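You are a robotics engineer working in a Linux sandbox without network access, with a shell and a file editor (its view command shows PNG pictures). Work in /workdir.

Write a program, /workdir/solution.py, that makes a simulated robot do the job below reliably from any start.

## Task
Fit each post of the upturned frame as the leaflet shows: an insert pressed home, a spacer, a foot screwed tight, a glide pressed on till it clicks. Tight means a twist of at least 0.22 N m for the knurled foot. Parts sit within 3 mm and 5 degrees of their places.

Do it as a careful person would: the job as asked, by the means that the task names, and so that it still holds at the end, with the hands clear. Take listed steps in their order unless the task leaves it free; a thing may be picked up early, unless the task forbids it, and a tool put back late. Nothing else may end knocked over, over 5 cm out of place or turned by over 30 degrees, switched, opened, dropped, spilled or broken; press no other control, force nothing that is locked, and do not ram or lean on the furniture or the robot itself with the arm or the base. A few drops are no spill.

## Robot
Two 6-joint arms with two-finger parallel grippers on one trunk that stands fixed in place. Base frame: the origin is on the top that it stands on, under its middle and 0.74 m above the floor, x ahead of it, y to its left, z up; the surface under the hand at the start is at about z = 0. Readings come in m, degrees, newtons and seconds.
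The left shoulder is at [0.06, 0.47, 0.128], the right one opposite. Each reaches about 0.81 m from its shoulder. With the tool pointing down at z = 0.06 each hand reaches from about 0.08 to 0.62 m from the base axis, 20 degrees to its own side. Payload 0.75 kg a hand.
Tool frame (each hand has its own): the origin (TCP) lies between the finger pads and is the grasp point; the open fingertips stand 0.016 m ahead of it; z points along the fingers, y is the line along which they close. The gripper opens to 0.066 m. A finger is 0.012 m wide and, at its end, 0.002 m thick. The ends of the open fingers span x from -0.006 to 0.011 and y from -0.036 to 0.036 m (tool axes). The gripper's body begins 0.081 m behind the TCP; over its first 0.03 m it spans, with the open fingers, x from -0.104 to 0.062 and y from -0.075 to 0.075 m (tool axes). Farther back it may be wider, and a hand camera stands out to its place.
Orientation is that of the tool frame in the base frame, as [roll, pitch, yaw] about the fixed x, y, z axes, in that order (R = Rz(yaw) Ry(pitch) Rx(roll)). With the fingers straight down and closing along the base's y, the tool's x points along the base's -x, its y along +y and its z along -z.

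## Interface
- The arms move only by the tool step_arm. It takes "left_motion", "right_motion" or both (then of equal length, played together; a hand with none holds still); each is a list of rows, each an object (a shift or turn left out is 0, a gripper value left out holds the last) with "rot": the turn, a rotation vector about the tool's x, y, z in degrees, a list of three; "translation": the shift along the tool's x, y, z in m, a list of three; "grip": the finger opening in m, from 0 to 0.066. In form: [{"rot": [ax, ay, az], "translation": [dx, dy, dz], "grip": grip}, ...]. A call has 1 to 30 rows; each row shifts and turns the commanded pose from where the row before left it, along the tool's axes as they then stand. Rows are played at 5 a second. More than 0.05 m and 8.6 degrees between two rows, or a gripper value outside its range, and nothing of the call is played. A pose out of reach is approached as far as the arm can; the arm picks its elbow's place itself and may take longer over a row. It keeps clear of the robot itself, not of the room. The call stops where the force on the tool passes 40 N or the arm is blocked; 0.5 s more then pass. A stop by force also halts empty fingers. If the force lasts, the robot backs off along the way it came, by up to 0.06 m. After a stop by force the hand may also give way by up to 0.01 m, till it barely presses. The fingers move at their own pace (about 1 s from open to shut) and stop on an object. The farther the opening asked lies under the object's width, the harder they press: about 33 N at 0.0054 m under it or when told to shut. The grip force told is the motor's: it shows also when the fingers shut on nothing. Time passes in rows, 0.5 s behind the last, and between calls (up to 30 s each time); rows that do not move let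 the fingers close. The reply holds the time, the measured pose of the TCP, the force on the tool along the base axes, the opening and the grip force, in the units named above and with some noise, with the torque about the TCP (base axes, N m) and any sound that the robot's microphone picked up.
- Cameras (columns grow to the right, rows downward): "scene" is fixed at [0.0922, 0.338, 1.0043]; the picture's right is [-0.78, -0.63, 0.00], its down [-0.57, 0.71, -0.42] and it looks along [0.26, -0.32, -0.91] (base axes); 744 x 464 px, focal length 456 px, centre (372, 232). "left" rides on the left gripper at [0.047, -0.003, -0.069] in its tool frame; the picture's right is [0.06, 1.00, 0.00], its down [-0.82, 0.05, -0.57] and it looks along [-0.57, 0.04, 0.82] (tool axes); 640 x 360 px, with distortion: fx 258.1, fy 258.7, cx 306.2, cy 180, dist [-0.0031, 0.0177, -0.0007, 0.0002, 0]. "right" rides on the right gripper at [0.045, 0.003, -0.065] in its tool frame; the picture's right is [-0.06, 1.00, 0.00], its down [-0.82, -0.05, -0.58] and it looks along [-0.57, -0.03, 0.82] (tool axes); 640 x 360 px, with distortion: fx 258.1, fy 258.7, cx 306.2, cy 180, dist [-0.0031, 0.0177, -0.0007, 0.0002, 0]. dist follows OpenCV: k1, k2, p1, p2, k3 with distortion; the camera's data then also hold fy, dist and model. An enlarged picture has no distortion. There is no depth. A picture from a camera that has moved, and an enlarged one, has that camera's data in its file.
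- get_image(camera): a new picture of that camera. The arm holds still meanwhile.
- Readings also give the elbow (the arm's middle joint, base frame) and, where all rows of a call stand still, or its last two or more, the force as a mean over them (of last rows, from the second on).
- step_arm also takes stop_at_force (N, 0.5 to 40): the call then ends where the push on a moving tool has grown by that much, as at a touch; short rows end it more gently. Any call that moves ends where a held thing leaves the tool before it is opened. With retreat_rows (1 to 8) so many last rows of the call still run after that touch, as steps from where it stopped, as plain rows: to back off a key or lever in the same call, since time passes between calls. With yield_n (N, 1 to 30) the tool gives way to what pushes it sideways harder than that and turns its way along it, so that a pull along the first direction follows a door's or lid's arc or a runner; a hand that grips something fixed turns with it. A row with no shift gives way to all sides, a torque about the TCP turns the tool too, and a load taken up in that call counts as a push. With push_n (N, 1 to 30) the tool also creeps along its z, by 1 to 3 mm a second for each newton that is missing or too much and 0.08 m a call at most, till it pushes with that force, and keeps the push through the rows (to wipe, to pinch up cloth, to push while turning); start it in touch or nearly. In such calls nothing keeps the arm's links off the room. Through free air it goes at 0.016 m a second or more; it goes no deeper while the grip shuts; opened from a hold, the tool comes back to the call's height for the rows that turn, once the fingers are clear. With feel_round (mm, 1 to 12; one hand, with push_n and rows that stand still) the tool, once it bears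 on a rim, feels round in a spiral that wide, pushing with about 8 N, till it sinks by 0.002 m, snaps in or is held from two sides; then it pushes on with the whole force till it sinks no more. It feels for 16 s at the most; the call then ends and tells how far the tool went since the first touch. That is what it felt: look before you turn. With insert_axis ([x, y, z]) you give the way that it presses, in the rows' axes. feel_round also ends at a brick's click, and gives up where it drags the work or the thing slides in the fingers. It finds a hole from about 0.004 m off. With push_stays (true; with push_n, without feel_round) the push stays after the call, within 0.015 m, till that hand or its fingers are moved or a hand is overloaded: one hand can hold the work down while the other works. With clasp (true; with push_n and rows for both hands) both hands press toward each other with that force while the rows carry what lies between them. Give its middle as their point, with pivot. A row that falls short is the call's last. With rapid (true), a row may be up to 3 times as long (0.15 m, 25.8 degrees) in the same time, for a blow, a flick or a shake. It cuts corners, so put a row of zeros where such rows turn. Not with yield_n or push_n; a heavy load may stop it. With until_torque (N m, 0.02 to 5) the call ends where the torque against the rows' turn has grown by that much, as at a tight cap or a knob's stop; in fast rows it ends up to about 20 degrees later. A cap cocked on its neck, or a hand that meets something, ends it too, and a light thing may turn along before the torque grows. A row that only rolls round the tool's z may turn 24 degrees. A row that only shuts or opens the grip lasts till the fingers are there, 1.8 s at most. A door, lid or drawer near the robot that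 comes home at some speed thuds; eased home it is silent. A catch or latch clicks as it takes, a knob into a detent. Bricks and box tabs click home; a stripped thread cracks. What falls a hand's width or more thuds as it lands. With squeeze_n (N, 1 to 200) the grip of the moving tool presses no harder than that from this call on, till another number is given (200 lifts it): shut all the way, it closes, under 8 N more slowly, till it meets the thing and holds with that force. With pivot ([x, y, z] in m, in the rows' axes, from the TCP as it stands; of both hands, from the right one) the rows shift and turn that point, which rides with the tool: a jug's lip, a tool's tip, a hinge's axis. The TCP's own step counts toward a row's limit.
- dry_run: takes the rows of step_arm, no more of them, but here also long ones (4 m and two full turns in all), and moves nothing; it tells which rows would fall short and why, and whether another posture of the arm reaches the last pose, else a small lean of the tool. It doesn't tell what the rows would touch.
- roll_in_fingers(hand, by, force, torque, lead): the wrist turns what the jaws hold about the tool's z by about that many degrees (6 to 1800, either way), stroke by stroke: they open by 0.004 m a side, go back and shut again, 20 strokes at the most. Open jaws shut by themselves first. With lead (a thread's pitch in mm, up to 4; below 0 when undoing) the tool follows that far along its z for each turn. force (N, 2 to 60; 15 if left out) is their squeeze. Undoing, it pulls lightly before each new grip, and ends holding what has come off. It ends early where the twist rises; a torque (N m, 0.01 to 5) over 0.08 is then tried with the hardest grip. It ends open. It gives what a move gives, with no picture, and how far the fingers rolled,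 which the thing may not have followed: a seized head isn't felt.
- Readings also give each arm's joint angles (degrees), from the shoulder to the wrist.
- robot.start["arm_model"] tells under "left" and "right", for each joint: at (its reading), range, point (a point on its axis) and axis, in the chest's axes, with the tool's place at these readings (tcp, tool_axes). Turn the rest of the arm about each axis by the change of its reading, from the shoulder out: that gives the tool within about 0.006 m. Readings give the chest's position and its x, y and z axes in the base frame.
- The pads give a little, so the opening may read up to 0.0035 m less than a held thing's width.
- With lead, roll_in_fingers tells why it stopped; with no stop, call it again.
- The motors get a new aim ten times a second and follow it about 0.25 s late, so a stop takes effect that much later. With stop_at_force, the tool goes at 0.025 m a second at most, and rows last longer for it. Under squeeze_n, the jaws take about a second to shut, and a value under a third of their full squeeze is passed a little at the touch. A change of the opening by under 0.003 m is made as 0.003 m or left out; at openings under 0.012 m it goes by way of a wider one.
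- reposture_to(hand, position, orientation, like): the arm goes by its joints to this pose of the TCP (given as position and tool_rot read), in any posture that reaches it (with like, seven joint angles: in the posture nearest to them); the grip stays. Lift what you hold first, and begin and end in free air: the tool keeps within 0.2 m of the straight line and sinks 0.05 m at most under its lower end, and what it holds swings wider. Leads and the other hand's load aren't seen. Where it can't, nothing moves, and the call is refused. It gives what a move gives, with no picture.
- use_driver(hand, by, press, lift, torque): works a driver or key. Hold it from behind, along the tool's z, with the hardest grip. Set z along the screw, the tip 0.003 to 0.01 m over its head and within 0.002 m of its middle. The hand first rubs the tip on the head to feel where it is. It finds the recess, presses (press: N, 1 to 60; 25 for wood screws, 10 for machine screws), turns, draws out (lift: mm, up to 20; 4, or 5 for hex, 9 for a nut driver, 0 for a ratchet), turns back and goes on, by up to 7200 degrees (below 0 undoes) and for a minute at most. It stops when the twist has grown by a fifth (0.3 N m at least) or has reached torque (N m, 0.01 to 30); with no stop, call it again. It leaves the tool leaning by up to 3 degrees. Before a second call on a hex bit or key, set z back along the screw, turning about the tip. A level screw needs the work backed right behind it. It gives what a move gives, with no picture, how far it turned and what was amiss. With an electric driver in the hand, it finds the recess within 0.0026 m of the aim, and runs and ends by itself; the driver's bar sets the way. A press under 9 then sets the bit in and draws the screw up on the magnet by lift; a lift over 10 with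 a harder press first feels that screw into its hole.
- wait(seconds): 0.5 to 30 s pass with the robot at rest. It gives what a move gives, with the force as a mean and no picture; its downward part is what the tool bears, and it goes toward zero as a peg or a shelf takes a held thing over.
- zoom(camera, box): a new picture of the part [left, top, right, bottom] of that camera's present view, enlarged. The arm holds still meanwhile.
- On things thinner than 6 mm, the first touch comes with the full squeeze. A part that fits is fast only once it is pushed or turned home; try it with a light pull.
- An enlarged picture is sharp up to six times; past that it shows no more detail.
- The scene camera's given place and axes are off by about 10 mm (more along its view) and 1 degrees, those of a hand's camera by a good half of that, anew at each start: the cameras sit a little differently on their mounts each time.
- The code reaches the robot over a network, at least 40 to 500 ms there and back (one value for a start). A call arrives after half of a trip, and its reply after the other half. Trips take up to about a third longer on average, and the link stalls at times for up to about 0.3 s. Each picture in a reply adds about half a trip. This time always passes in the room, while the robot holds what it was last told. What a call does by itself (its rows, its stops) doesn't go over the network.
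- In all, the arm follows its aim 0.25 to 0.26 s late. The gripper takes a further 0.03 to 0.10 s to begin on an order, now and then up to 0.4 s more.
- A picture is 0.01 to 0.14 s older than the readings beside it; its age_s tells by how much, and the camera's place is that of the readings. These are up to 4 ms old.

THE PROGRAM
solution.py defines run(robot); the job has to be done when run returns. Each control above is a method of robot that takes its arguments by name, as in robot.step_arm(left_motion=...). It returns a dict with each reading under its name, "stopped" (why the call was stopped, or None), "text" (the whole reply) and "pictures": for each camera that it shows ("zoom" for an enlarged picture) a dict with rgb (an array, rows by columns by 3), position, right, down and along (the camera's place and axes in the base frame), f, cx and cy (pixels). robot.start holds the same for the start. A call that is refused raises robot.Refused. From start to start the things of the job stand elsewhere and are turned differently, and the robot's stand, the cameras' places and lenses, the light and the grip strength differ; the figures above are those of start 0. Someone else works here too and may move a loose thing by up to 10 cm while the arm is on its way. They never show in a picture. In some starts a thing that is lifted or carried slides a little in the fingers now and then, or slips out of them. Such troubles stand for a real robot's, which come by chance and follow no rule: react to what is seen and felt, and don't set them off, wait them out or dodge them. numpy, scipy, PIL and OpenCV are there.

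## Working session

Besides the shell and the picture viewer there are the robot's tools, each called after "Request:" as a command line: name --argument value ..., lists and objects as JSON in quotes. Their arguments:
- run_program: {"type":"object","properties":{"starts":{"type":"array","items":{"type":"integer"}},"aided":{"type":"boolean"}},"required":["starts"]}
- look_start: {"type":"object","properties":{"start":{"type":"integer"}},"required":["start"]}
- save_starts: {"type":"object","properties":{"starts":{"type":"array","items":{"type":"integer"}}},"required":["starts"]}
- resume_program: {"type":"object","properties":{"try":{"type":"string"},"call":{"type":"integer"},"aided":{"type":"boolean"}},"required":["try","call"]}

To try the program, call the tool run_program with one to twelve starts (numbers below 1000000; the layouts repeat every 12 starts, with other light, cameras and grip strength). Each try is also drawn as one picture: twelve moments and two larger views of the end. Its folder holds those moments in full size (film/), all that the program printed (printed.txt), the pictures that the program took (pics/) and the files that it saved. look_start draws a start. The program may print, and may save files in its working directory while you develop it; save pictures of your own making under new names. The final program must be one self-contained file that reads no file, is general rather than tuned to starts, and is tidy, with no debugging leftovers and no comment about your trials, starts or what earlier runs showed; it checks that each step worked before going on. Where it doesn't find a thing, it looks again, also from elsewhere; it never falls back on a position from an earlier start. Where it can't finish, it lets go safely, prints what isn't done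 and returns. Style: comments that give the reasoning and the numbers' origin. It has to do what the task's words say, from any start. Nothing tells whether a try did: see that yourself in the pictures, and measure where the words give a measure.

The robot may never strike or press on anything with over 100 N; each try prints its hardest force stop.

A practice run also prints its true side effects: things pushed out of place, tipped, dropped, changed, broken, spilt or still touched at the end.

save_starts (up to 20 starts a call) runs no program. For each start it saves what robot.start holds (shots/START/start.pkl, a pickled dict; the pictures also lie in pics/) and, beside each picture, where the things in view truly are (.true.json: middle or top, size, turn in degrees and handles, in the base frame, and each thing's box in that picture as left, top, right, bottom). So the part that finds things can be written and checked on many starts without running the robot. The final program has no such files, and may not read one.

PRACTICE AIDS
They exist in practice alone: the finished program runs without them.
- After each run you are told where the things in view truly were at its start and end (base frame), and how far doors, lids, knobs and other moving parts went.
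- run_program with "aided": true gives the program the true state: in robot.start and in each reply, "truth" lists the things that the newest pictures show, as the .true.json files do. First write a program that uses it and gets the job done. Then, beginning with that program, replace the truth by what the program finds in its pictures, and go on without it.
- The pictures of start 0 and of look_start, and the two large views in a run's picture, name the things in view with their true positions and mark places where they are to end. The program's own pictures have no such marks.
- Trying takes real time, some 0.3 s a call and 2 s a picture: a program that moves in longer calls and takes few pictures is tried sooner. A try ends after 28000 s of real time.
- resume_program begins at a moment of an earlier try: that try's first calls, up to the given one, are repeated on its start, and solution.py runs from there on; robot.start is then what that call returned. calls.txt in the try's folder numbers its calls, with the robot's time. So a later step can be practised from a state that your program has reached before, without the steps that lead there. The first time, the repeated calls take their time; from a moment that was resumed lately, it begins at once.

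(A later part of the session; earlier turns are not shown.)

```bash
cd /workdir/dev; cat src/60_survey*
```

```text
# ---------------------------------------------------------------------------
# Maps of the table
# ---------------------------------------------------------------------------

CELL = 5 * MM
GRID = np.stack(np.meshgrid(np.arange(-0.05, 0.8, CELL), np.arange(-0.8, 0.8, CELL), indexing="ij"), -1)


def level(height, cells=GRID):
    return np.concatenate([cells, np.full(cells.shape[:-1] + (1,), height)], axis=-1)


@functools.lru_cache(maxsize=6)
def shades(view):
    """Per pixel: brightness, redness and yellowness, each as a share of the table's.

    The table's colour is taken from the picture itself, as light and colour cast differ.
    """
    brightness = view.channels[..., 0] + 5
    colour = view.channels[..., 1:] / brightness[..., None]
    wooden = ((view.hidden == 0) & (colour[..., 0] > 0.08) & (colour[..., 0] < 0.45)
              & (colour[..., 1] > 0.2) & (brightness > 50))
    maps = np.dstack([brightness, colour])
    return maps / (np.median(maps[wooden], axis=0) if wooden.any() else (150, 0.2, 0.4))


def ramp(values, zero, one):
    return np.clip((values - zero) / (one - zero), 0, 1).astype(np.float32)


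def darkness(view):
    return ramp(shades(view)[..., 0], 0.65, 0.45)


def woodenness(view):
    brightness, red, yellow = np.moveaxis(shades(view), 2, 0)
    return ramp(np.hypot(red - 1, yellow - 1), 0.7, 0.4) * ramp(brightness, 0.4, 0.55)


def whiteness(view):
    brightness, red, yellow = np.moveaxis(shades(view), 2, 0)
    return ramp(yellow, 0.7, 0.5) * ramp(red, 1.0, 0.7) * ramp(brightness, 0.9, 1.1)


TIDY = 0.02    # specks in the wood make up less than this share of a spot


def clutter(view, spot, blockers):
    """The share of the table within 35 mm of a spot that shows edges or is not of its wood."""
    offsets = np.array([(x, y, 0) for x in range(-35, 36, 2) for y in range(-35, 36, 2) if np.hypot(x, y) < 35])
    points = spot + offsets * MM
    # Points just beside a blocker would count its edges, so those are left out as well.
    seen = np.all([view.shows(points + aside * 8 * MM, blockers) for aside in np.vstack([np.eye(3)[:2], -np.eye(3)[:2]])], axis=0)
    pixels = view.project(points[seen])
    odd = (sample(woodenness(view), pixels) < 0.5) | (np.linalg.norm(sample(view.edge_field(), pixels), axis=1) > 0.15)
    return odd.mean() if seen.mean() > 0.3 else 1.0


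def likely_places(views, clues, yaws, count):
    """The poses on the table at which points of a thing look most as they should.

    Each clue is a function that rates a view's pixels from 0 to 1, points of the thing, and the
    weight of their mean rating.
    """
    layers = []
    for rating, points, weight in clues:
        rated = [(view, rating(view)) for view in views]
        for height in np.unique(points[:, 2]):
            cells = level(height)
            seen = [view.shows(cells) for view in views]
            total = sum(shown * (sample(image, view.project(cells)) - 0.5)
                        for shown, (view, image) in zip(seen, rated))
            layer = weight / len(points) * total / np.maximum(sum(seen), 1)
            layers.append((layer, points[points[:, 2] == height]))
    scores = np.zeros((len(yaws),) + GRID.shape[:2])
    for score, yaw in zip(scores, yaws):
        for layer, points in layers:
            for step in np.round(place(turn_z(yaw), points)[:, :2] / CELL).astype(int):
                score += np.roll(layer, -step, axis=(0, 1))
    scores[:, GRID[..., 1] < AREA_Y[0] + 0.15] = -np.inf
    places = []
    for _ in range(count):
        turn, row, column = np.unravel_index(scores.argmax(), scores.shape)
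        places.append(shift(*GRID[row, column]) @ turn_z(yaws[turn]))
        scores[:, np.linalg.norm(GRID - GRID[row, column], axis=-1) < 30 * MM] = -np.inf
    return places


def ring_points(half_x, half_y, height):
    """Points round a level rectangle; sizes in mm."""
    return Prism(half_x, half_y, 1, 0, 0).ring(height * MM, 25 * MM)[0]


# ---------------------------------------------------------------------------
# Finding the frame, and the arms' errors by it
# ---------------------------------------------------------------------------

# What joint offsets, the arm's base and the camera's mount may be off by, from the robot's data.
ERROR_SPREAD = np.r_[np.array([1.5, 1.5, 1.5, 2.5, 2.5, 2.5]) * DEG, np.full(3, 6 * MM),
                     np.full(3, 7 * MM), np.full(3, 0.6 * DEG)]


def sight_frame(view, guess):
    """The frame as one view shows it, if the camera is up to 7 degrees off; None if it isn't there."""
    edges = Edges(view, Thing(FRAME, guess), spacing=5)
    angles = np.arange(-7, 7.1, 0.5) * DEG
    turns = np.array(list(itertools.product(angles, angles, np.array([-3, 0, 3]) * DEG)))
    moves = np.tile(np.eye(4), (len(turns), 1, 1))
    moves[:, :3, :3] = Rotation.from_rotvec(turns).as_matrix()
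    moves = view.pose @ moves @ inverse(view.pose)
    scores, fits = edges.agreement(moves), []
    for _ in range(4):
        best = scores.argmax()
        scores[np.abs(turns - turns[best])[:, :2].max(axis=1) < 1.2 * DEG] = -np.inf
        fit = Fit([view], Thing(FRAME, moves[best] @ guess), np.r_[np.full(3, 30 * MM), np.full(3, 8 * DEG)],
                  windows=(8, 6, 4, 4, 2.5, 1.5, 1.5))
        fits.append(fit)
        if fit.quality > 0.85:
            break
    fit = max(fits, key=lambda fit: fit.quality)
    return fit if fit.quality > 0.7 and fit.seen > 0.4 else None


def find_frame(views):
    """The frame in the newest view: a black rectangle of rails and posts round an open middle."""
    posts = np.array([place(at, [0, 0, height]) for at in POST_PLACES for height in (0.05, 0.11)])
    clues = [(darkness, ring_points(125, 75, 80), 1), (darkness, ring_points(125, 75, 15), 1),
             (darkness, posts, 1), (darkness, ring_points(60, 15, 50), -0.5),
             (darkness, ring_points(190, 140, 50), -1.5)]
    for guess in likely_places(views, clues, np.arange(0, 180, 5) * DEG, 3):
        fit = sight_frame(views[-1], guess)
        if fit:
            return guess, fit
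    return None, None


def calibrate(arm, sightings, frame, frame_spread):
    """Set the arm's errors so that all its sightings show one frame, standing on the table."""
    measured = []
    for view, seen, information in sightings:
        # The model is good to about 0.3 mm and 0.1 degrees, however sharp the picture is.
        floor = np.diag(np.r_[np.full(3, 0.3 * MM), np.full(3, 0.1 * DEG)] ** 2)
        weight = np.linalg.cholesky(np.linalg.inv(np.linalg.inv(information + np.eye(6)) + floor)).T
        measured.append((view.joints, inverse(seen), weight))

    def frame_at(unknowns):
        x, y, yaw = unknowns[15:] * frame_spread * [1, 1, 5]
        return frame @ shift(x, y) @ turn_z(yaw)

    def misses(unknowns):
        errors, at = unknowns[:15] * ERROR_SPREAD, frame_at(unknowns)
        return np.concatenate([unknowns] + [
            weight @ to_vector(unseen @ inverse(arm.camera_at(joints, errors)) @ at)
            for joints, unseen, weight in measured])

    result = least_squares(misses, np.r_[arm.errors / ERROR_SPREAD, 0, 0, 0], loss="soft_l1", f_scale=2)
    arm.errors = result.x[:15] * ERROR_SPREAD
    return frame_at(result.x), np.abs(result.fun[18:]).reshape(-1, 6).max(axis=1)


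def find_leaflet(views, blockers):
    """The leaflet: a white board with bare table before and beside its foot."""
    def unless_dark(rating):
        # What is dark is the frame in front of it, and tells nothing either way.
        return lambda view: rating(view) + darkness(view) / 2

    along = range(-200, 201, 25)
    board = place(LEAFLET_LEAN, np.array([(0, y, z) for y in along for z in (15, 80)]) * MM)
    before = np.array([(-20, y, 0) for y in along]) * MM
    beside = np.array([(x, y, 0) for x in (10, 30, 50) for y in (-230, 230)]) * MM
    clues = [(unless_dark(whiteness), board, 3), (unless_dark(woodenness), before, 1),
             (unless_dark(woodenness), beside, 1)]
    for guess in likely_places(views, clues, np.arange(-30, 31, 3) * DEG, 6):
        fit = Fit(views, Thing(LEAFLET, guess), np.array([20, 30, 0.1, 0.1, 30, 60]) * MM,
                  blockers=blockers, windows=(12, 8, 5, 3, 2))
        if fit.quality > 0.5:
            return fit
    return None


# ---------------------------------------------------------------------------
# Looking round
# ---------------------------------------------------------------------------

# The stretch of table that belongs to this job; another job is laid out to the right of it.
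AREA_X, AREA_Y = (0.02, 0.72), (-0.42, 0.64)
AREA = level(20 * MM, np.array(list(itertools.product(np.arange(*AREA_X, 0.035), np.arange(*AREA_Y, 0.035)))))


class Survey:
    """Chooses where to look from, and keeps the views of the table."""

    def __init__(self, room):
        self.room, self.views = room, []
        self.random = np.random.default_rng(0)

    def viewpoints(self, arm, count):
        """Joint angles, drawn at random, for looks at the table from a safe height."""
        found = []
        while len(found) < count:
            drawn = []
            for x, y, z, azimuth, tilt in self.random.uniform(
                    (0.12, -0.4, 0.22, -np.pi, -10 * DEG), (0.55, 0.65, 0.32, np.pi, 40 * DEG), (200, 5)):
                joints = arm.joints_for(shift(x, y, z) @ tool_attitude(azimuth, tilt))
                # The hand stays out of the other one's parking place and keeps its forearm unrolled.
                if joints is not None and y * np.sign(arm.shoulder[1]) > -0.2 and abs(joints[3]) < 50 * DEG:
                    drawn.append(joints)
            found += [joints for joints, gap in zip(drawn, self.room.clearance(arm, drawn, OPEN))
                      if gap > 30 * MM]
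        return found[:count]

    def look_from(self, arm, joints):
        try:
            self.room.travel(arm, joints)
        except Trouble as trouble:
            # A view from wherever the hand has got to serves as well.
            print(f"Setback: {trouble}.")
        self.views.append(arm.look())
        return self.views[-1]

    def coverage(self, view):
        """How well a view shows each spot of the area: in full up to 0.35 m, where a spacer is 19 pixels wide."""
        ranges = np.linalg.norm(AREA - view.eye, axis=1)
        return view.shows(AREA, self.room.tall_things()) * ramp(ranges, 0.6, 0.35)

    def look_at_most_of(self, wanted, arms):
        """Take the view that shows most of what is wanted, and scale down what it has shown."""
        options = [(arm, joints) for arm in arms for joints in self.viewpoints(arm, 60)]
        view = self.look_from(*max(options, key=lambda option: wanted @ self.coverage(option[0].preview(option[1]))))
        wanted *= 1 - 0.8 * self.coverage(view)
        return view

    def calibrate_on_frame(self, arm, frame, frame_spread):
        """Look at the frame from eight postures that differ as much as they can."""
        corners = np.vstack([ring_points(140, 90, 30), ring_points(125, 75, 120)])
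        sightings, visited = [], []
        for _ in range(14):
            options = self.viewpoints(arm, 150)
            shown = np.array([arm.preview(joints).shows(place(frame, corners)).mean()
                              * (distance(arm.camera_at(joints), frame) < 0.48) for joints in options])
            options = [joints for joints, share in zip(options, shown) if share >= min(0.55, 0.8 * shown.max())]
            visited.append(max(options, key=lambda joints: min(
                (np.linalg.norm((joints - other) * [3, 2, 2, 1.5, 2, 0.7]) for other in visited), default=0)))
            view = self.look_from(arm, visited[-1])
            fit = sight_frame(view, frame) or find_frame([view])[1]
            if fit:
                # The frame looks the same when turned half round.
                seen = fit.pose if fit.pose[:3, 0] @ frame[:3, 0] > 0 else fit.pose @ turn_z(np.pi)
                sightings.append((view, inverse(view.pose) @ seen, fit.information))
                frame, misses = calibrate(arm, sightings, frame, frame_spread)
                if (misses < 3).sum() >= 8:
                    break
        if len(sightings) < 5:
            raise Trouble(f"the {arm.side} camera does not make out the frame")
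        # With the errors known, each view is fitted again from close by, with narrower masks.
        arm.calibrated = True
        views = [arm.register(view) for view, _, _ in sightings]
        fits = [Fit([view], Thing(FRAME, frame), np.r_[np.full(3, 5 * MM), np.full(3, 2 * DEG)]) for view in views]
        frame, _ = calibrate(arm, [(view, inverse(view.pose) @ fit.pose, fit.information)
                                   for view, fit in zip(views, fits) if fit.quality > 0.6], frame, frame_spread)
        for view in self.views + [arm.first_view]:
            if view.arm is arm:
                arm.register(view)
        return frame

    def explore(self):
        """Find frame and leaflet, and what both arms are off by."""
        room = self.room
        left, right = room.arms
        # The frame has to be within both arms' reach, so the search starts between them.
        wanted = np.exp(-np.linalg.norm(AREA[:, :2] - (0.33, 0.1), axis=1) / 0.15)
        for _ in range(10):
            frame, fit = find_frame([self.look_at_most_of(wanted, [left])])
            if fit:
                break
        else:
            raise Trouble("the frame was not found")
        frame = self.calibrate_on_frame(left, frame, 30 * MM)
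        room.frame = Thing(FRAME, self.calibrate_on_frame(right, frame, 0.3 * MM))
        wanted = np.exp(-np.abs(AREA[:, 0] - 0.55) / 0.1)
        for _ in range(6):
            self.look_at_most_of(wanted, room.arms)
            leaflet = find_leaflet(self.views, [room.frame])
            if leaflet:
                break
        else:
            raise Trouble("the leaflet, which the hands have to keep clear of, was not found")
        self.mark_leaflet(leaflet)

    def mark_leaflet(self, leaflet):
        """It leans back against the wall, and more of its kind may stand beyond the area."""
        room = self.room
        room.leaflet, front = [leaflet, Thing(LEAFLET_STAND, leaflet.pose)], leaflet.pose[0, 3]
        room.unexplored = [block((front + 0.22, 1), (-1, 1), 1), block((front - 0.02, 1), (-1, AREA_Y[0] + 0.03), 0.28),
                           block((0, 1), (-1, AREA_Y[0]), 0.07), None]
        self.mark_table_edge()

    def bare_table(self):
        """A map of where the views show the table's wood; what lies or stands there hides it."""
        cells = level(0)
        total, count = np.zeros(GRID.shape[:2]), np.zeros(GRID.shape[:2])
        for view in self.views:
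            seen = view.shows(cells) & (np.linalg.norm(cells - view.eye, axis=-1) < 0.7)
            total += seen * sample(woodenness(view), view.project(cells))
            count += seen
        return total / np.maximum(count, 1)

    def mark_table_edge(self):
        """A sink stands left of the table, with its rim 0.13 m higher."""
        wooden = (self.bare_table() > 0.5)[(GRID[:, 0, 0] > 0.2) & (GRID[:, 0, 0] < 0.6)]
        edge = GRID[0, wooden.mean(axis=0) > 0.25, 1].max()
        self.room.unexplored[-1] = block((0.15, 1), (edge + 25 * MM, 1), 0.15)

    def find_frame_again(self):
        """Where the frame stands now that it may have been moved."""
        frame = self.room.frame.pose
        wanted = np.exp(-np.linalg.norm(AREA[:, :2] - frame[:2, 3], axis=1) / 0.1)
        self.room.unexplored.append(block(frame[0, 3] + np.array([-0.28, 0.28]), frame[1, 3] + np.array([-0.28, 0.28]), 0.17))
        try:
            for _ in range(6):
                view = self.look_at_most_of(wanted, [arm for arm in self.room.arms if not arm.load])
                fit = sight_frame(view, frame) or find_frame([view])[1]
                if fit:
                    seen = shift(*fit.pose[:2, 3]) @ turn_z(heading(fit.pose[:, 0]))
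                    seen = Fit([view], Thing(FRAME, seen), spread((10, 10, 1), (0.3, 0.3, 3)), windows=(12, 8, 4, 2.5, 1.5))
                    if seen.quality > 0.6:
                        # Of its two like ends, each post is taken to be the one nearer its old place.
                        yaw = heading(frame[:, 0])
                        return shift(*seen.pose[:2, 3]) @ turn_z(yaw + wrap(heading(seen.pose[:, 0]) - yaw, np.pi))
        finally:
            self.room.unexplored.pop()
        raise Trouble("the frame was not found again")

    def search(self, kind):
        """Look for a part: first where one went missing, then everywhere."""
        room, fresh = self.room, []
        wanted = np.full(len(AREA), 0.02)
        if room.lost_at is not None:
            wanted += np.exp(-np.linalg.norm(AREA[:, :2] - room.lost_at[:2], axis=1) / 0.08)
        for _ in range(12):
            fresh.append(self.look_at_most_of(wanted, room.arms))
            find_parts(room, kind, fresh[-1:], fresh, 4)
            if any(part.kind is kind for part in room.loose):
                return
        raise Trouble(f"no {kind.name} was found")

    def free_spots(self, arms):
        """Spots that the views show to be bare, those nearest to the arms first."""
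        room, spots = self.room, level(0, AREA[:, :2])
        gaps = np.min([thing.gap(spots + 20 * MM * UP) for thing in room.robot + room.unexplored + room.tall_things() + room.loose], axis=0)
        inside = np.abs(place(inverse(room.frame.pose), spots)[:, :2]) < (0.15, 0.1)
        spots = spots[(gaps > 55 * MM) & ~inside.all(axis=1) & (spots[:, 0] > 0.1)]
        # An arm is at its most exact about 0.35 m from its shoulder.
        strain = np.max([np.abs(np.linalg.norm(spots[:, :2] - arm.shoulder[:2], axis=1) - 0.35) for arm in arms], axis=0)
        for spot in spots[np.argsort(strain)][:120]:
            views = nearest_views(self.views, FEET, spot, room.tall_things())
            if views and np.median([clutter(view, spot, room.tall_things()) for view in views]) < TIDY:
                yield spot
```

```bash
cd /workdir/dev; cat src/65_parts* src/70_hands*
```

```text
# ---------------------------------------------------------------------------
# Finding parts
# ---------------------------------------------------------------------------

def greyness(view):
    _, red, yellow = np.moveaxis(shades(view), 2, 0)
    return ramp(np.maximum(red, yellow), 0.7, 0.45)


def looks_plastic(view):
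    return greyness(view) * ramp(shades(view)[..., 0], 0.85, 0.7)


def looks_steel(view):
    return greyness(view) * ramp(shades(view)[..., 0], 0.55, 0.7)


def looks_brass(view):
    brightness, red, yellow = np.moveaxis(shades(view), 2, 0)
    # Where it mirrors the lamp it is overexposed, and loses its redness first.
    return np.maximum(ramp(yellow, 1.25, 1.5) * ramp(red / np.maximum(yellow, 0.1), 1.2, 0.95),
                      ramp(brightness, 1.2, 1.4) * ramp(yellow - red, 0.2, 0.5))


def looks_red(view):
    return ramp(shades(view)[..., 1], 2.0, 2.8) * ramp(shades(view)[..., 0], 0.2, 0.35)


class Kind:
    """A sort of part; lengths in mm, from its lower end.

    It is held with `squeeze` newtons by a band that is `width` across and lies between two
    heights, with the fingertips no lower than `tips`, or they would meet what it goes onto.
    `leans` are the angles (degrees) by which its axis can rest off the vertical, the usual one
    first. Once fitted it stands at `seat` above the table. It starts to engage `travel` above
    that, and goes down freely until it is `proud` above it.
    """

    def __init__(self, name, shape, colour, width, band, tips, leans, seat, travel, proud, squeeze=200):
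        self.name, self.shape, self.colour, self.round = name, shape, colour, shape is not INSERT
        self.width, self.tips, self.squeeze = width * MM, tips * MM, squeeze
        self.seat, self.travel, self.proud = seat * MM, travel * MM, proud * MM
        self.middle = np.array([0, 0, np.mean(band) * MM])
        self.skin = np.vstack([place(solid.at, solid.ring(end, 2 * MM)[0])
                               for solid in shape.solids for end in solid.ends])
        self.height, self.leans = self.skin[:, 2].max(), np.array(leans) * DEG

    def resting(self, spot, angle, azimuth):
        """Its pose on the table with the middle of its band over a spot."""
        attitude = turn_z(azimuth) @ turn_y(angle) @ shift(*-self.middle)
        return shift(*spot[:2], -place(attitude, self.skin)[:, 2].min()) @ attitude

    def azimuths(self, angle):
        if abs(np.sin(angle)) > 0.1:
            return np.arange(0, 360, 15) * DEG
        return [0] if self.round else np.arange(0, 90, 10) * DEG


INSERTS = Kind("insert", INSERT, looks_plastic, 38, (20, 29), 21, (0, 180, 82), seat=100, travel=20, proud=1)
SPACERS = Kind("spacer", SPACER, looks_brass, 26, (0, 12), 4.3, (0, 90), seat=126, travel=3, proud=0)
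FEET = Kind("foot", FOOT, looks_steel, 42, (22, 34), 21, (0, 180, 54, 90), seat=120, travel=18, proud=6)
GLIDES = Kind("glide", GLIDE, looks_red, 38.6, (0, 12), 2, (0, 90), seat=154, travel=6, proud=1, squeeze=5)
KINDS = [INSERTS, SPACERS, FEET, GLIDES]


class Part(Thing):
    """A part of some kind at a pose."""

    def __init__(self, kind, at):
        super().__init__(kind.shape, at)
        self.kind = kind

    @property
    def middle(self):
        return place(self.pose, self.kind.middle)


def sight(view, thing, about, near, far, blockers=(), good=0.92):
    """Fit a thing that should be within the spread `near` of its pose, but may be within `far`."""
    best = Fit([view], thing, near, about, blockers, windows=(6, 4, 2.5, 2, 1.5))
    if best.quality > good:
        return best
    # A fit finds edges only some pixels off, so it is also started from the best of many guesses.
    guesses = np.random.default_rng(0).normal(size=(4000, 6)) * far
    moves = np.tile(np.eye(4), (len(guesses), 1, 1))
    moves[:, :3, :3], moves[:, :3, 3] = Rotation.from_rotvec(guesses[:, 3:]).as_matrix(), guesses[:, :3]
    moves = about @ moves @ inverse(about)
    bar = best.quality + 0.08
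    for move in moves[np.argsort(-Edges(view, thing, blockers, spacing=5).agreement(moves))[:5]]:
        fit = Fit([view], thing, far, about, blockers, start=move @ thing.pose)
        if fit.quality > bar and fit.count > best.count / 2:
            best, bar = fit, fit.quality
    return best


def spread(shifts, turns):
    """Standard deviations of a pose, from mm and degrees."""
    return np.r_[np.array(shifts) * MM, np.array(turns) * DEG]


def colour_match(view, kind, at, blockers=(), contrast=1.0):
    """The share of the kind's colour within a part's outline, less `contrast` times that round it."""
    corners = view.project(place(at, kind.skin))
    low, high = np.maximum(corners.min(axis=0) - 6, 0), np.minimum(corners.max(axis=0) + 6, view.size - 1)
    if np.any(high <= low):
        return 0.0
    pixels = np.stack(np.meshgrid(*np.linspace(low, high, 30).T), -1).reshape(-1, 2)
    rays, back = view.rays(pixels), inverse(at)
    inside = np.isfinite(kind.shape.entry(place(back, view.eye), rays @ back[:3, :3].T))
    depth = place(inverse(view.pose), place(at, kind.middle))[2]
    seen = view.shows(view.eye + rays * depth, blockers)
    rating = sample(kind.colour(view), pixels)
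    inner, outer = rating[inside & seen], rating[~inside & seen]
    return inner.sum() / max(len(inner), 20) - contrast * outer.sum() / max(len(outer), 20)


def blobs(view, kind, blockers):
    """Spots of the area over which the view shows a patch of the kind's colour and about its size."""
    mask = ((kind.colour(view) > 0.5) & (view.hidden == 0)).astype(np.uint8)
    mask = cv2.morphologyEx(mask, cv2.MORPH_CLOSE, np.ones((3, 3)))
    _, _, stats, centres = cv2.connectedComponentsWithStats(mask)
    if len(centres) < 2:
        return []
    spots = view.on_level(centres[1:], kind.middle[2])
    ranges = np.linalg.norm(spots - view.eye, axis=1)
    sizes = np.sqrt(stats[1:, cv2.CC_STAT_AREA]) * ranges / view.focal[0] / kind.width
    keep = (ranges < 0.6) & (sizes > 0.4) & (sizes < 2.2) & view.shows(spots, blockers)
    for axis, (low, high) in enumerate((AREA_X, AREA_Y)):
        keep &= (spots[:, axis] > low) & (spots[:, axis] < high)
    return list(spots[keep])


def nearest_views(views, kind, spot, blockers):
    """The three nearest views that show most of a part at this spot."""
    skin = place(kind.resting(spot, 0, 0), kind.skin[::8])
    views = sorted((view for view in views if np.linalg.norm(view.eye - spot) < 0.6),
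                   key=lambda view: np.linalg.norm(view.eye - spot))
    return list(itertools.islice((view for view in views if view.shows(skin, blockers).mean() > 0.7), 3))


def find_part(views, kind, spot, blockers, radius=14 * MM, contrast=1.0):
    """The part of a kind that lies on the table near a spot, however it lies; None if there is none."""
    step = 1.5 * np.linalg.norm(views[0].eye - spot) / views[0].focal[0]
    steps = np.arange(-radius, radius + step / 2, step)
    moves = np.array([shift(x, y) for x in steps for y in steps])
    # The share of edges found and the colour match add up to 1.35 and more for real parts, and to
    # 1.0 at most for tubes, print and shadows.
    best, best_score = None, 1.1
    for angle in kind.leans:
        guesses = []
        for azimuth in kind.azimuths(angle):
            guess = Part(kind, kind.resting(spot, angle, azimuth))
            edges = [Edges(view, guess, blockers) for view in views]
            scores = sum(each.agreement(moves) for each in edges) / (sum(len(each.points) for each in edges) + 10)
            guesses.append((scores.max(), moves[scores.argmax()] @ guess.pose))
        for _, at in sorted(guesses, key=lambda guess: -guess[0])[:3]:
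            # A foot in the block stands 4 mm higher and may lean by 5 degrees.
            slack = 3 if kind is FEET else 1
            spread = np.r_[5 * MM, 5 * MM, slack * MM, slack * DEG, slack * DEG, 10 * DEG]
            fit = Fit(views, Part(kind, at), spread, shift(*place(at, kind.middle)), blockers)
            score = fit.quality + np.mean([colour_match(view, kind, fit.pose, blockers, contrast) for view in views])
            if score > best_score:
                best, best_score = Part(kind, fit.pose), score
                best.score = score #D
        if best_score > 1.5:
            break
    return best


def find_parts(room, kind, new_views, views, count):
    """Add up to so many parts of a kind that new views show to the room's loose things."""
    blockers = room.tall_things()
    spots = []
    for spot in (spot for view in new_views for spot in blobs(view, kind, blockers)):
        if min(thing.gap(spot) for thing in room.robot + blockers + room.loose) > 8 * MM:
            near = nearest_views(views, kind, spot, blockers)
            matches = [colour_match(view, kind, kind.resting(spot, 0, 0), blockers) for view in near]
            if near and np.mean(matches) > 0.15:
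                spots.append((np.mean(matches), spot, near))
    tried = []
    for _, spot, near in sorted(spots, key=lambda entry: -entry[0]):
        if (count > 0 and all(np.linalg.norm(spot - other) > 15 * MM for other in tried)
                and all(thing.gap(spot) > 8 * MM for thing in room.loose)):
            tried.append(spot)
            part = find_part(near, kind, spot, blockers)
            if part and all(thing.gap(part.middle) > 8 * MM for thing in room.loose):
                room.loose.append(part)
                count -= 1


# ---------------------------------------------------------------------------
# Taking and carrying parts
# ---------------------------------------------------------------------------

TIP_CORNERS = FINGERTIP + np.array([[5.5, 0, 0], [-5.5, 0, 0]]) * MM
STEEPEST = 52 * DEG      # tilted more, the hand's camera would meet the table
PLAY = 18 * MM           # how much wider than a part the fingers open round it
# Angles between the fingers and a part's axis at which it can be stood upright, and handed over.
STANDING_HOLDS = np.array([0, 10, 20, 30, 40, 50, -20]) * DEG
HANDING_HOLDS = np.array([180, -160, -140, 160, 110, -110, 130, -125, 90, -90]) * DEG


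def hold_for(kind, angle, deeper=0.0):
    """A part's pose in the tool frame if the fingers come at its band so far off its axis."""
    tool = turn_y(np.pi - angle)
    tip = kind.middle + 5 * MM * tool[:3, 2]
    if np.cos(angle) > 0.1:
        tip[2] = max(tip[2], kind.tips + TIP_CORNERS[:, 0].std() * abs(np.sin(angle)))
    return inverse(shift(*tip - deeper * UP) @ tool @ shift(*-FINGERTIP))


class Load:
    """A part in a hand; `hold` is its pose in the tool frame."""

    def __init__(self, arm, kind, hold):
        self.arm, self.kind, self.hold = arm, kind, hold

    def part(self, tool=None):
        part = Part(self.kind, (self.arm.tool if tool is None else tool) @ self.hold)
        if self.kind is GLIDES and abs(self.hold[1, 2]) < 0.5:
            part.shape = glide_shape(min(self.arm.opening, self.kind.width) / MM)
        return part

    def spheres(self):
        rim = place(self.hold, self.kind.skin[::6])
        return np.c_[rim, np.full(len(rim), 1 * MM)]

    def is_held(self):
        # The pads give, so the opening reads up to 3.5 mm under the width.
        return -6 * MM < self.arm.opening - self.kind.width < 2 * MM

    def sight(self):
        """Look, and correct the hold: the part can slide and pitch between the pads. Gives the view."""
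        if not self.is_held():
            raise Trouble(f"the {self.kind.name} has slipped out of the fingers")
        view = self.arm.look()
        tool = self.arm.tool_at(view.joints)
        fit = sight(view, self.part(tool), tool @ shift(*FINGERTIP),
                         spread((1.5, 1, 1.5), (1.5, 1.5, 2)), spread((4, 0.7, 4), (1, 8, 1)))
        about=tool@shift(*FINGERTIP); P('  load',self.arm.link.robot.n,round(fit.quality,2),fit.count,fit.found,(to_vector(inverse(about)@fit.pose@inverse(tool@self.hold)@about)*[1e3,1e3,1e3,57,57,57]).round(1)) #D
        self.hold = inverse(tool) @ fit.pose
        return view


class Way:
    """A tool pose that has a part at its place, and the joint angles to look at that place from."""

    def __init__(self, arm, hold, tool, look, cost):
        self.arm, self.hold, self.tool, self.look, self.cost = arm, hold, tool, look, cost


def look_joints(arm, tool, height):
    """Joint angles back along the fingers, from which the camera sees past a load to its place."""
    pivot = shift(*tool[:3, 3]) @ turn_z(heading(tool[:3, 3] - arm.shoulder))
    for swing in np.array([0, 8, 16]) * DEG:
        joints = arm.joints_for(pivot @ turn_y(-swing) @ inverse(pivot) @ tool @ shift(-15 * MM, 0, -height))
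        if joints is not None:
            return joints
    return None


def tool_for(at, hold, spin):
    """The tool pose that has a part at a pose, spun about its axis; the fingertips stay off the table."""
    tool = at @ turn_z(spin) @ inverse(hold)
    return shift(z=max(0, 2.5 * MM - place(tool, TIP_CORNERS)[:, 2].min())) @ tool


def nearest_tool(kind, at, hold, near):
    """Of the tool poses that have a part at a pose, the one most like another."""
    spins = np.arange(0, 360, 1 if kind.round else 90) * DEG
    return tool_for(at, hold, max(spins, key=lambda spin: np.trace(
        (at @ turn_z(spin) @ inverse(hold))[:3, :3].T @ near[:3, :3])))


def best_way(room, arm, kind, at, hold, ignore=()):
    """The best way in which an arm can come down to have a part at a pose, or None."""
    options = []
    for spin in np.arange(0, 360, 15 if kind.round else 90) * DEG:
        tool = tool_for(at, hold, spin)
        if abs(tool[2, 1]) < np.sin(12 * DEG) and -tool[2, 2] > np.cos(STEEPEST):
            path = [arm.joints_for(tool), arm.joints_for(shift(z=kind.travel + 12 * MM) @ tool)]
            if path[0] is not None and path[1] is not None:
                path.append(look_joints(arm, tool, kind.travel + 55 * MM))
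                if path[2] is not None and np.abs(np.diff(path, axis=0)).max() < 40 * DEG:
                    options.append((tool, path))
    if not options:
        return None
    gaps = room.clearance(arm, [joints for _, path in options for joints in path],
                          kind.width + PLAY, ignore).reshape(-1, 3).min(axis=1)
    # Room to spare counts most; then steep fingers, an unrolled forearm and a bent elbow, which
    # keep the arm exact. Places where the fingers have met something before count against a way.
    found = [Way(arm, hold, tool, path[2],
                 max(0, 18 - gap / MM) + (np.pi - lean(tool)) / DEG / 5 + abs(path[0][3]) / DEG / 6
                 + abs(path[0][5]) / DEG / 40 + max(0, 30 - path[1][2] / DEG) / 2
                 + sum(40 * (tool[:3, 1] @ other[:3, 1]) ** 2 for other in room.balked if distance(tool, other) < 30 * MM))
             for (tool, path), gap in zip(options, gaps) if gap > 2 * MM]
    return min(found, key=lambda way: way.cost, default=None)


def ways_by_hold(room, kind, at, angles, ignore=()):
    """The best way for each arm and angle of hold that has one."""
    found = {(arm, angle): best_way(room, arm, kind, at, hold_for(kind, angle), ignore)
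             for arm in room.arms for angle in angles}
    return {key: way for key, way in found.items() if way}


def grasp(arm, part, squeeze=None):
    """Shut the fingers on a part that lies between them."""
    hold = inverse(arm.tool) @ part.pose
    if part.kind.round:
        hold = hold @ turn_z(heading(hold[1]) - np.pi / 2)
    load = Load(arm, part.kind, shift(y=-place(hold, part.kind.middle)[1]) @ hold)
    arm.grip(0, squeeze_n=squeeze or part.kind.squeeze)
    P('  gripped',arm.opening,arm.reading('finger_force')) #D
    if not load.is_held():
        raise Trouble(f"the fingers closed to {arm.opening / MM:.0f} mm, not on the {part.kind.name}")
    return load


def release(arm, way):
    """Open the fingers, rise clear of the part, and look back at it."""
    kind, arm.load = arm.load.kind, None
    arm.grip(kind.width + PLAY)
    arm.go(shift(z=20 * MM) @ arm.tool_at(arm.goal))
    arm.follow([way.look], 0.6)
    return arm.look()


def take(room, way, part):
    """Look at a part from near by, come down to it, grip it and lift it."""
    arm, kind = way.arm, part.kind
    arm.grip(kind.width + PLAY)
    room.balked.append(way.tool)
    room.travel(arm, way.look)
    seen = find_part([arm.look()], kind, part.middle, room.tall_things(), contrast=0.2)
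    if seen is None:
        room.loose.remove(part)
        room.lost_at = part.middle
        raise Trouble(f"the {kind.name} is no longer where it was")
    P(' take',arm.link.robot.n,kind.name,arm.side,(part.middle*1e3).round(),round((np.pi-lean(way.hold))/DEG),round(way.cost),round(seen.score,2),((seen.middle-part.middle)*1e3).round(1),round(lean(seen.pose)/DEG,1)) #D
    part.pose = seen.pose
    tool = nearest_tool(kind, part.pose, way.hold, way.tool)
    if np.abs(to_vector(inverse(way.tool) @ tool)[3:]).max() > 15 * DEG:
        raise Trouble(f"the {kind.name} lies differently now")
    arm.go(shift(z=kind.travel + 12 * MM) @ tool, pace=0.6)
    arm.come_down_to(tool, 1.3 * MM)
    arm.load = grasp(arm, part)
    room.balked.pop()
    room.loose.remove(part)
    arm.go(shift(z=kind.travel + 12 * MM) @ tool, pace=0.3)
    arm.follow([way.look], 0.6)
    return arm.load


def hand_spheres(tool, opening):
    spheres = np.vstack([finger_spheres(opening), HAND_BODY])
    return place(tool, spheres[:, :3]), spheres[:, 3]


def meeting(room, load, taker):
    """Where two hands can meet with their fingers crossed: joint angles of the giver, and a way for the taker."""
    kind, giver, hold = load.kind, load.arm, hold_for(load.kind, 0)
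    options = []
    for x, spin, cross in itertools.product((0.28, 0.36), np.arange(0, 360, 15) * DEG, (1, -1)):
        # The part is held high between the arms, with its upper end towards the taker.
        at = shift(x, 0, 0.34) @ turn_x(-np.sign(taker.shoulder[1]) * np.pi / 2) @ turn_z(spin) @ shift(*-kind.middle)
        giving = at @ inverse(load.hold)
        taking = at @ turn_z(heading(load.hold[1, :2]) + (1 + cross) * np.pi / 2) @ inverse(hold)
        postures = [giver.joints_for(giving), taker.joints_for(taking), look_joints(taker, taking, 60 * MM)]
        if all(joints is not None for joints in postures) and np.abs(postures[1] - postures[2]).max() < 40 * DEG:
            (first, first_radii), (second, second_radii) = (hand_spheres(tool, kind.width + PLAY) for tool in (giving, taking))
            gap = min((np.linalg.norm(first[:, None] - second, axis=2) - first_radii[:, None] - second_radii).min(),
                      *room.clearance(giver, postures[:1], OPEN), *room.clearance(taker, postures[1:], OPEN))
            cost = max(0, 15 - gap / MM) + sum(abs(joints[3]) + abs(joints[5]) for joints in postures) / DEG / 60
            if gap > 2 * MM:
                options.append((postures[0], Way(taker, hold, taking, postures[2], cost)))
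    if not options:
        raise Trouble(f"the hands cannot meet to turn the {kind.name} over")
    return min(options, key=lambda option: option[1].cost)


def hand_over(room, load):
    """Pass a part that is held from below or from the side to the other hand, which takes it from above."""
    kind, giver = load.kind, load.arm
    taker = room.arms[1 - room.arms.index(giver)]
    joints, way = meeting(room, load, taker)
    room.travel(giver, joints)
    taker.grip(kind.width + PLAY)
    room.move(taker, way.look)
    load.sight()
    part = load.part()
    # Each arm's errors were measured with the hand pointing down; here they are larger.
    fit = sight(taker.look(), part, part.pose @ shift(*kind.middle),
                     spread((3, 3, 3), (2, 2, 3)), spread((7, 7, 4), (2, 2, 3)))
    P('  meet',taker.link.robot.n,round(way.cost),round(fit.quality,2),fit.found,(to_vector(inverse(part.pose)@fit.pose)*[1e3,1e3,1e3,57,57,57]).round(1),(joints/DEG).round(),(way.look/DEG).round()) #D
    if not fit.found:
        raise Trouble(f"the {taker.side} camera does not make out the {kind.name} in the other hand")
    part.pose = fit.pose
    tool = nearest_tool(kind, part.pose, way.hold, way.tool)
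    taker.go(tool @ shift(z=-25 * MM))
    taker.come_down_to(tool, 1.3 * MM, back=-tool[:3, 2])
    taker.load, giver.load = grasp(taker, part), None
    giver.grip(kind.width + PLAY)
    giver.go(giver.tool_at(giver.goal) @ shift(z=-70 * MM))
    room.park(giver)
    taker.load.sight()
    return taker.load
```

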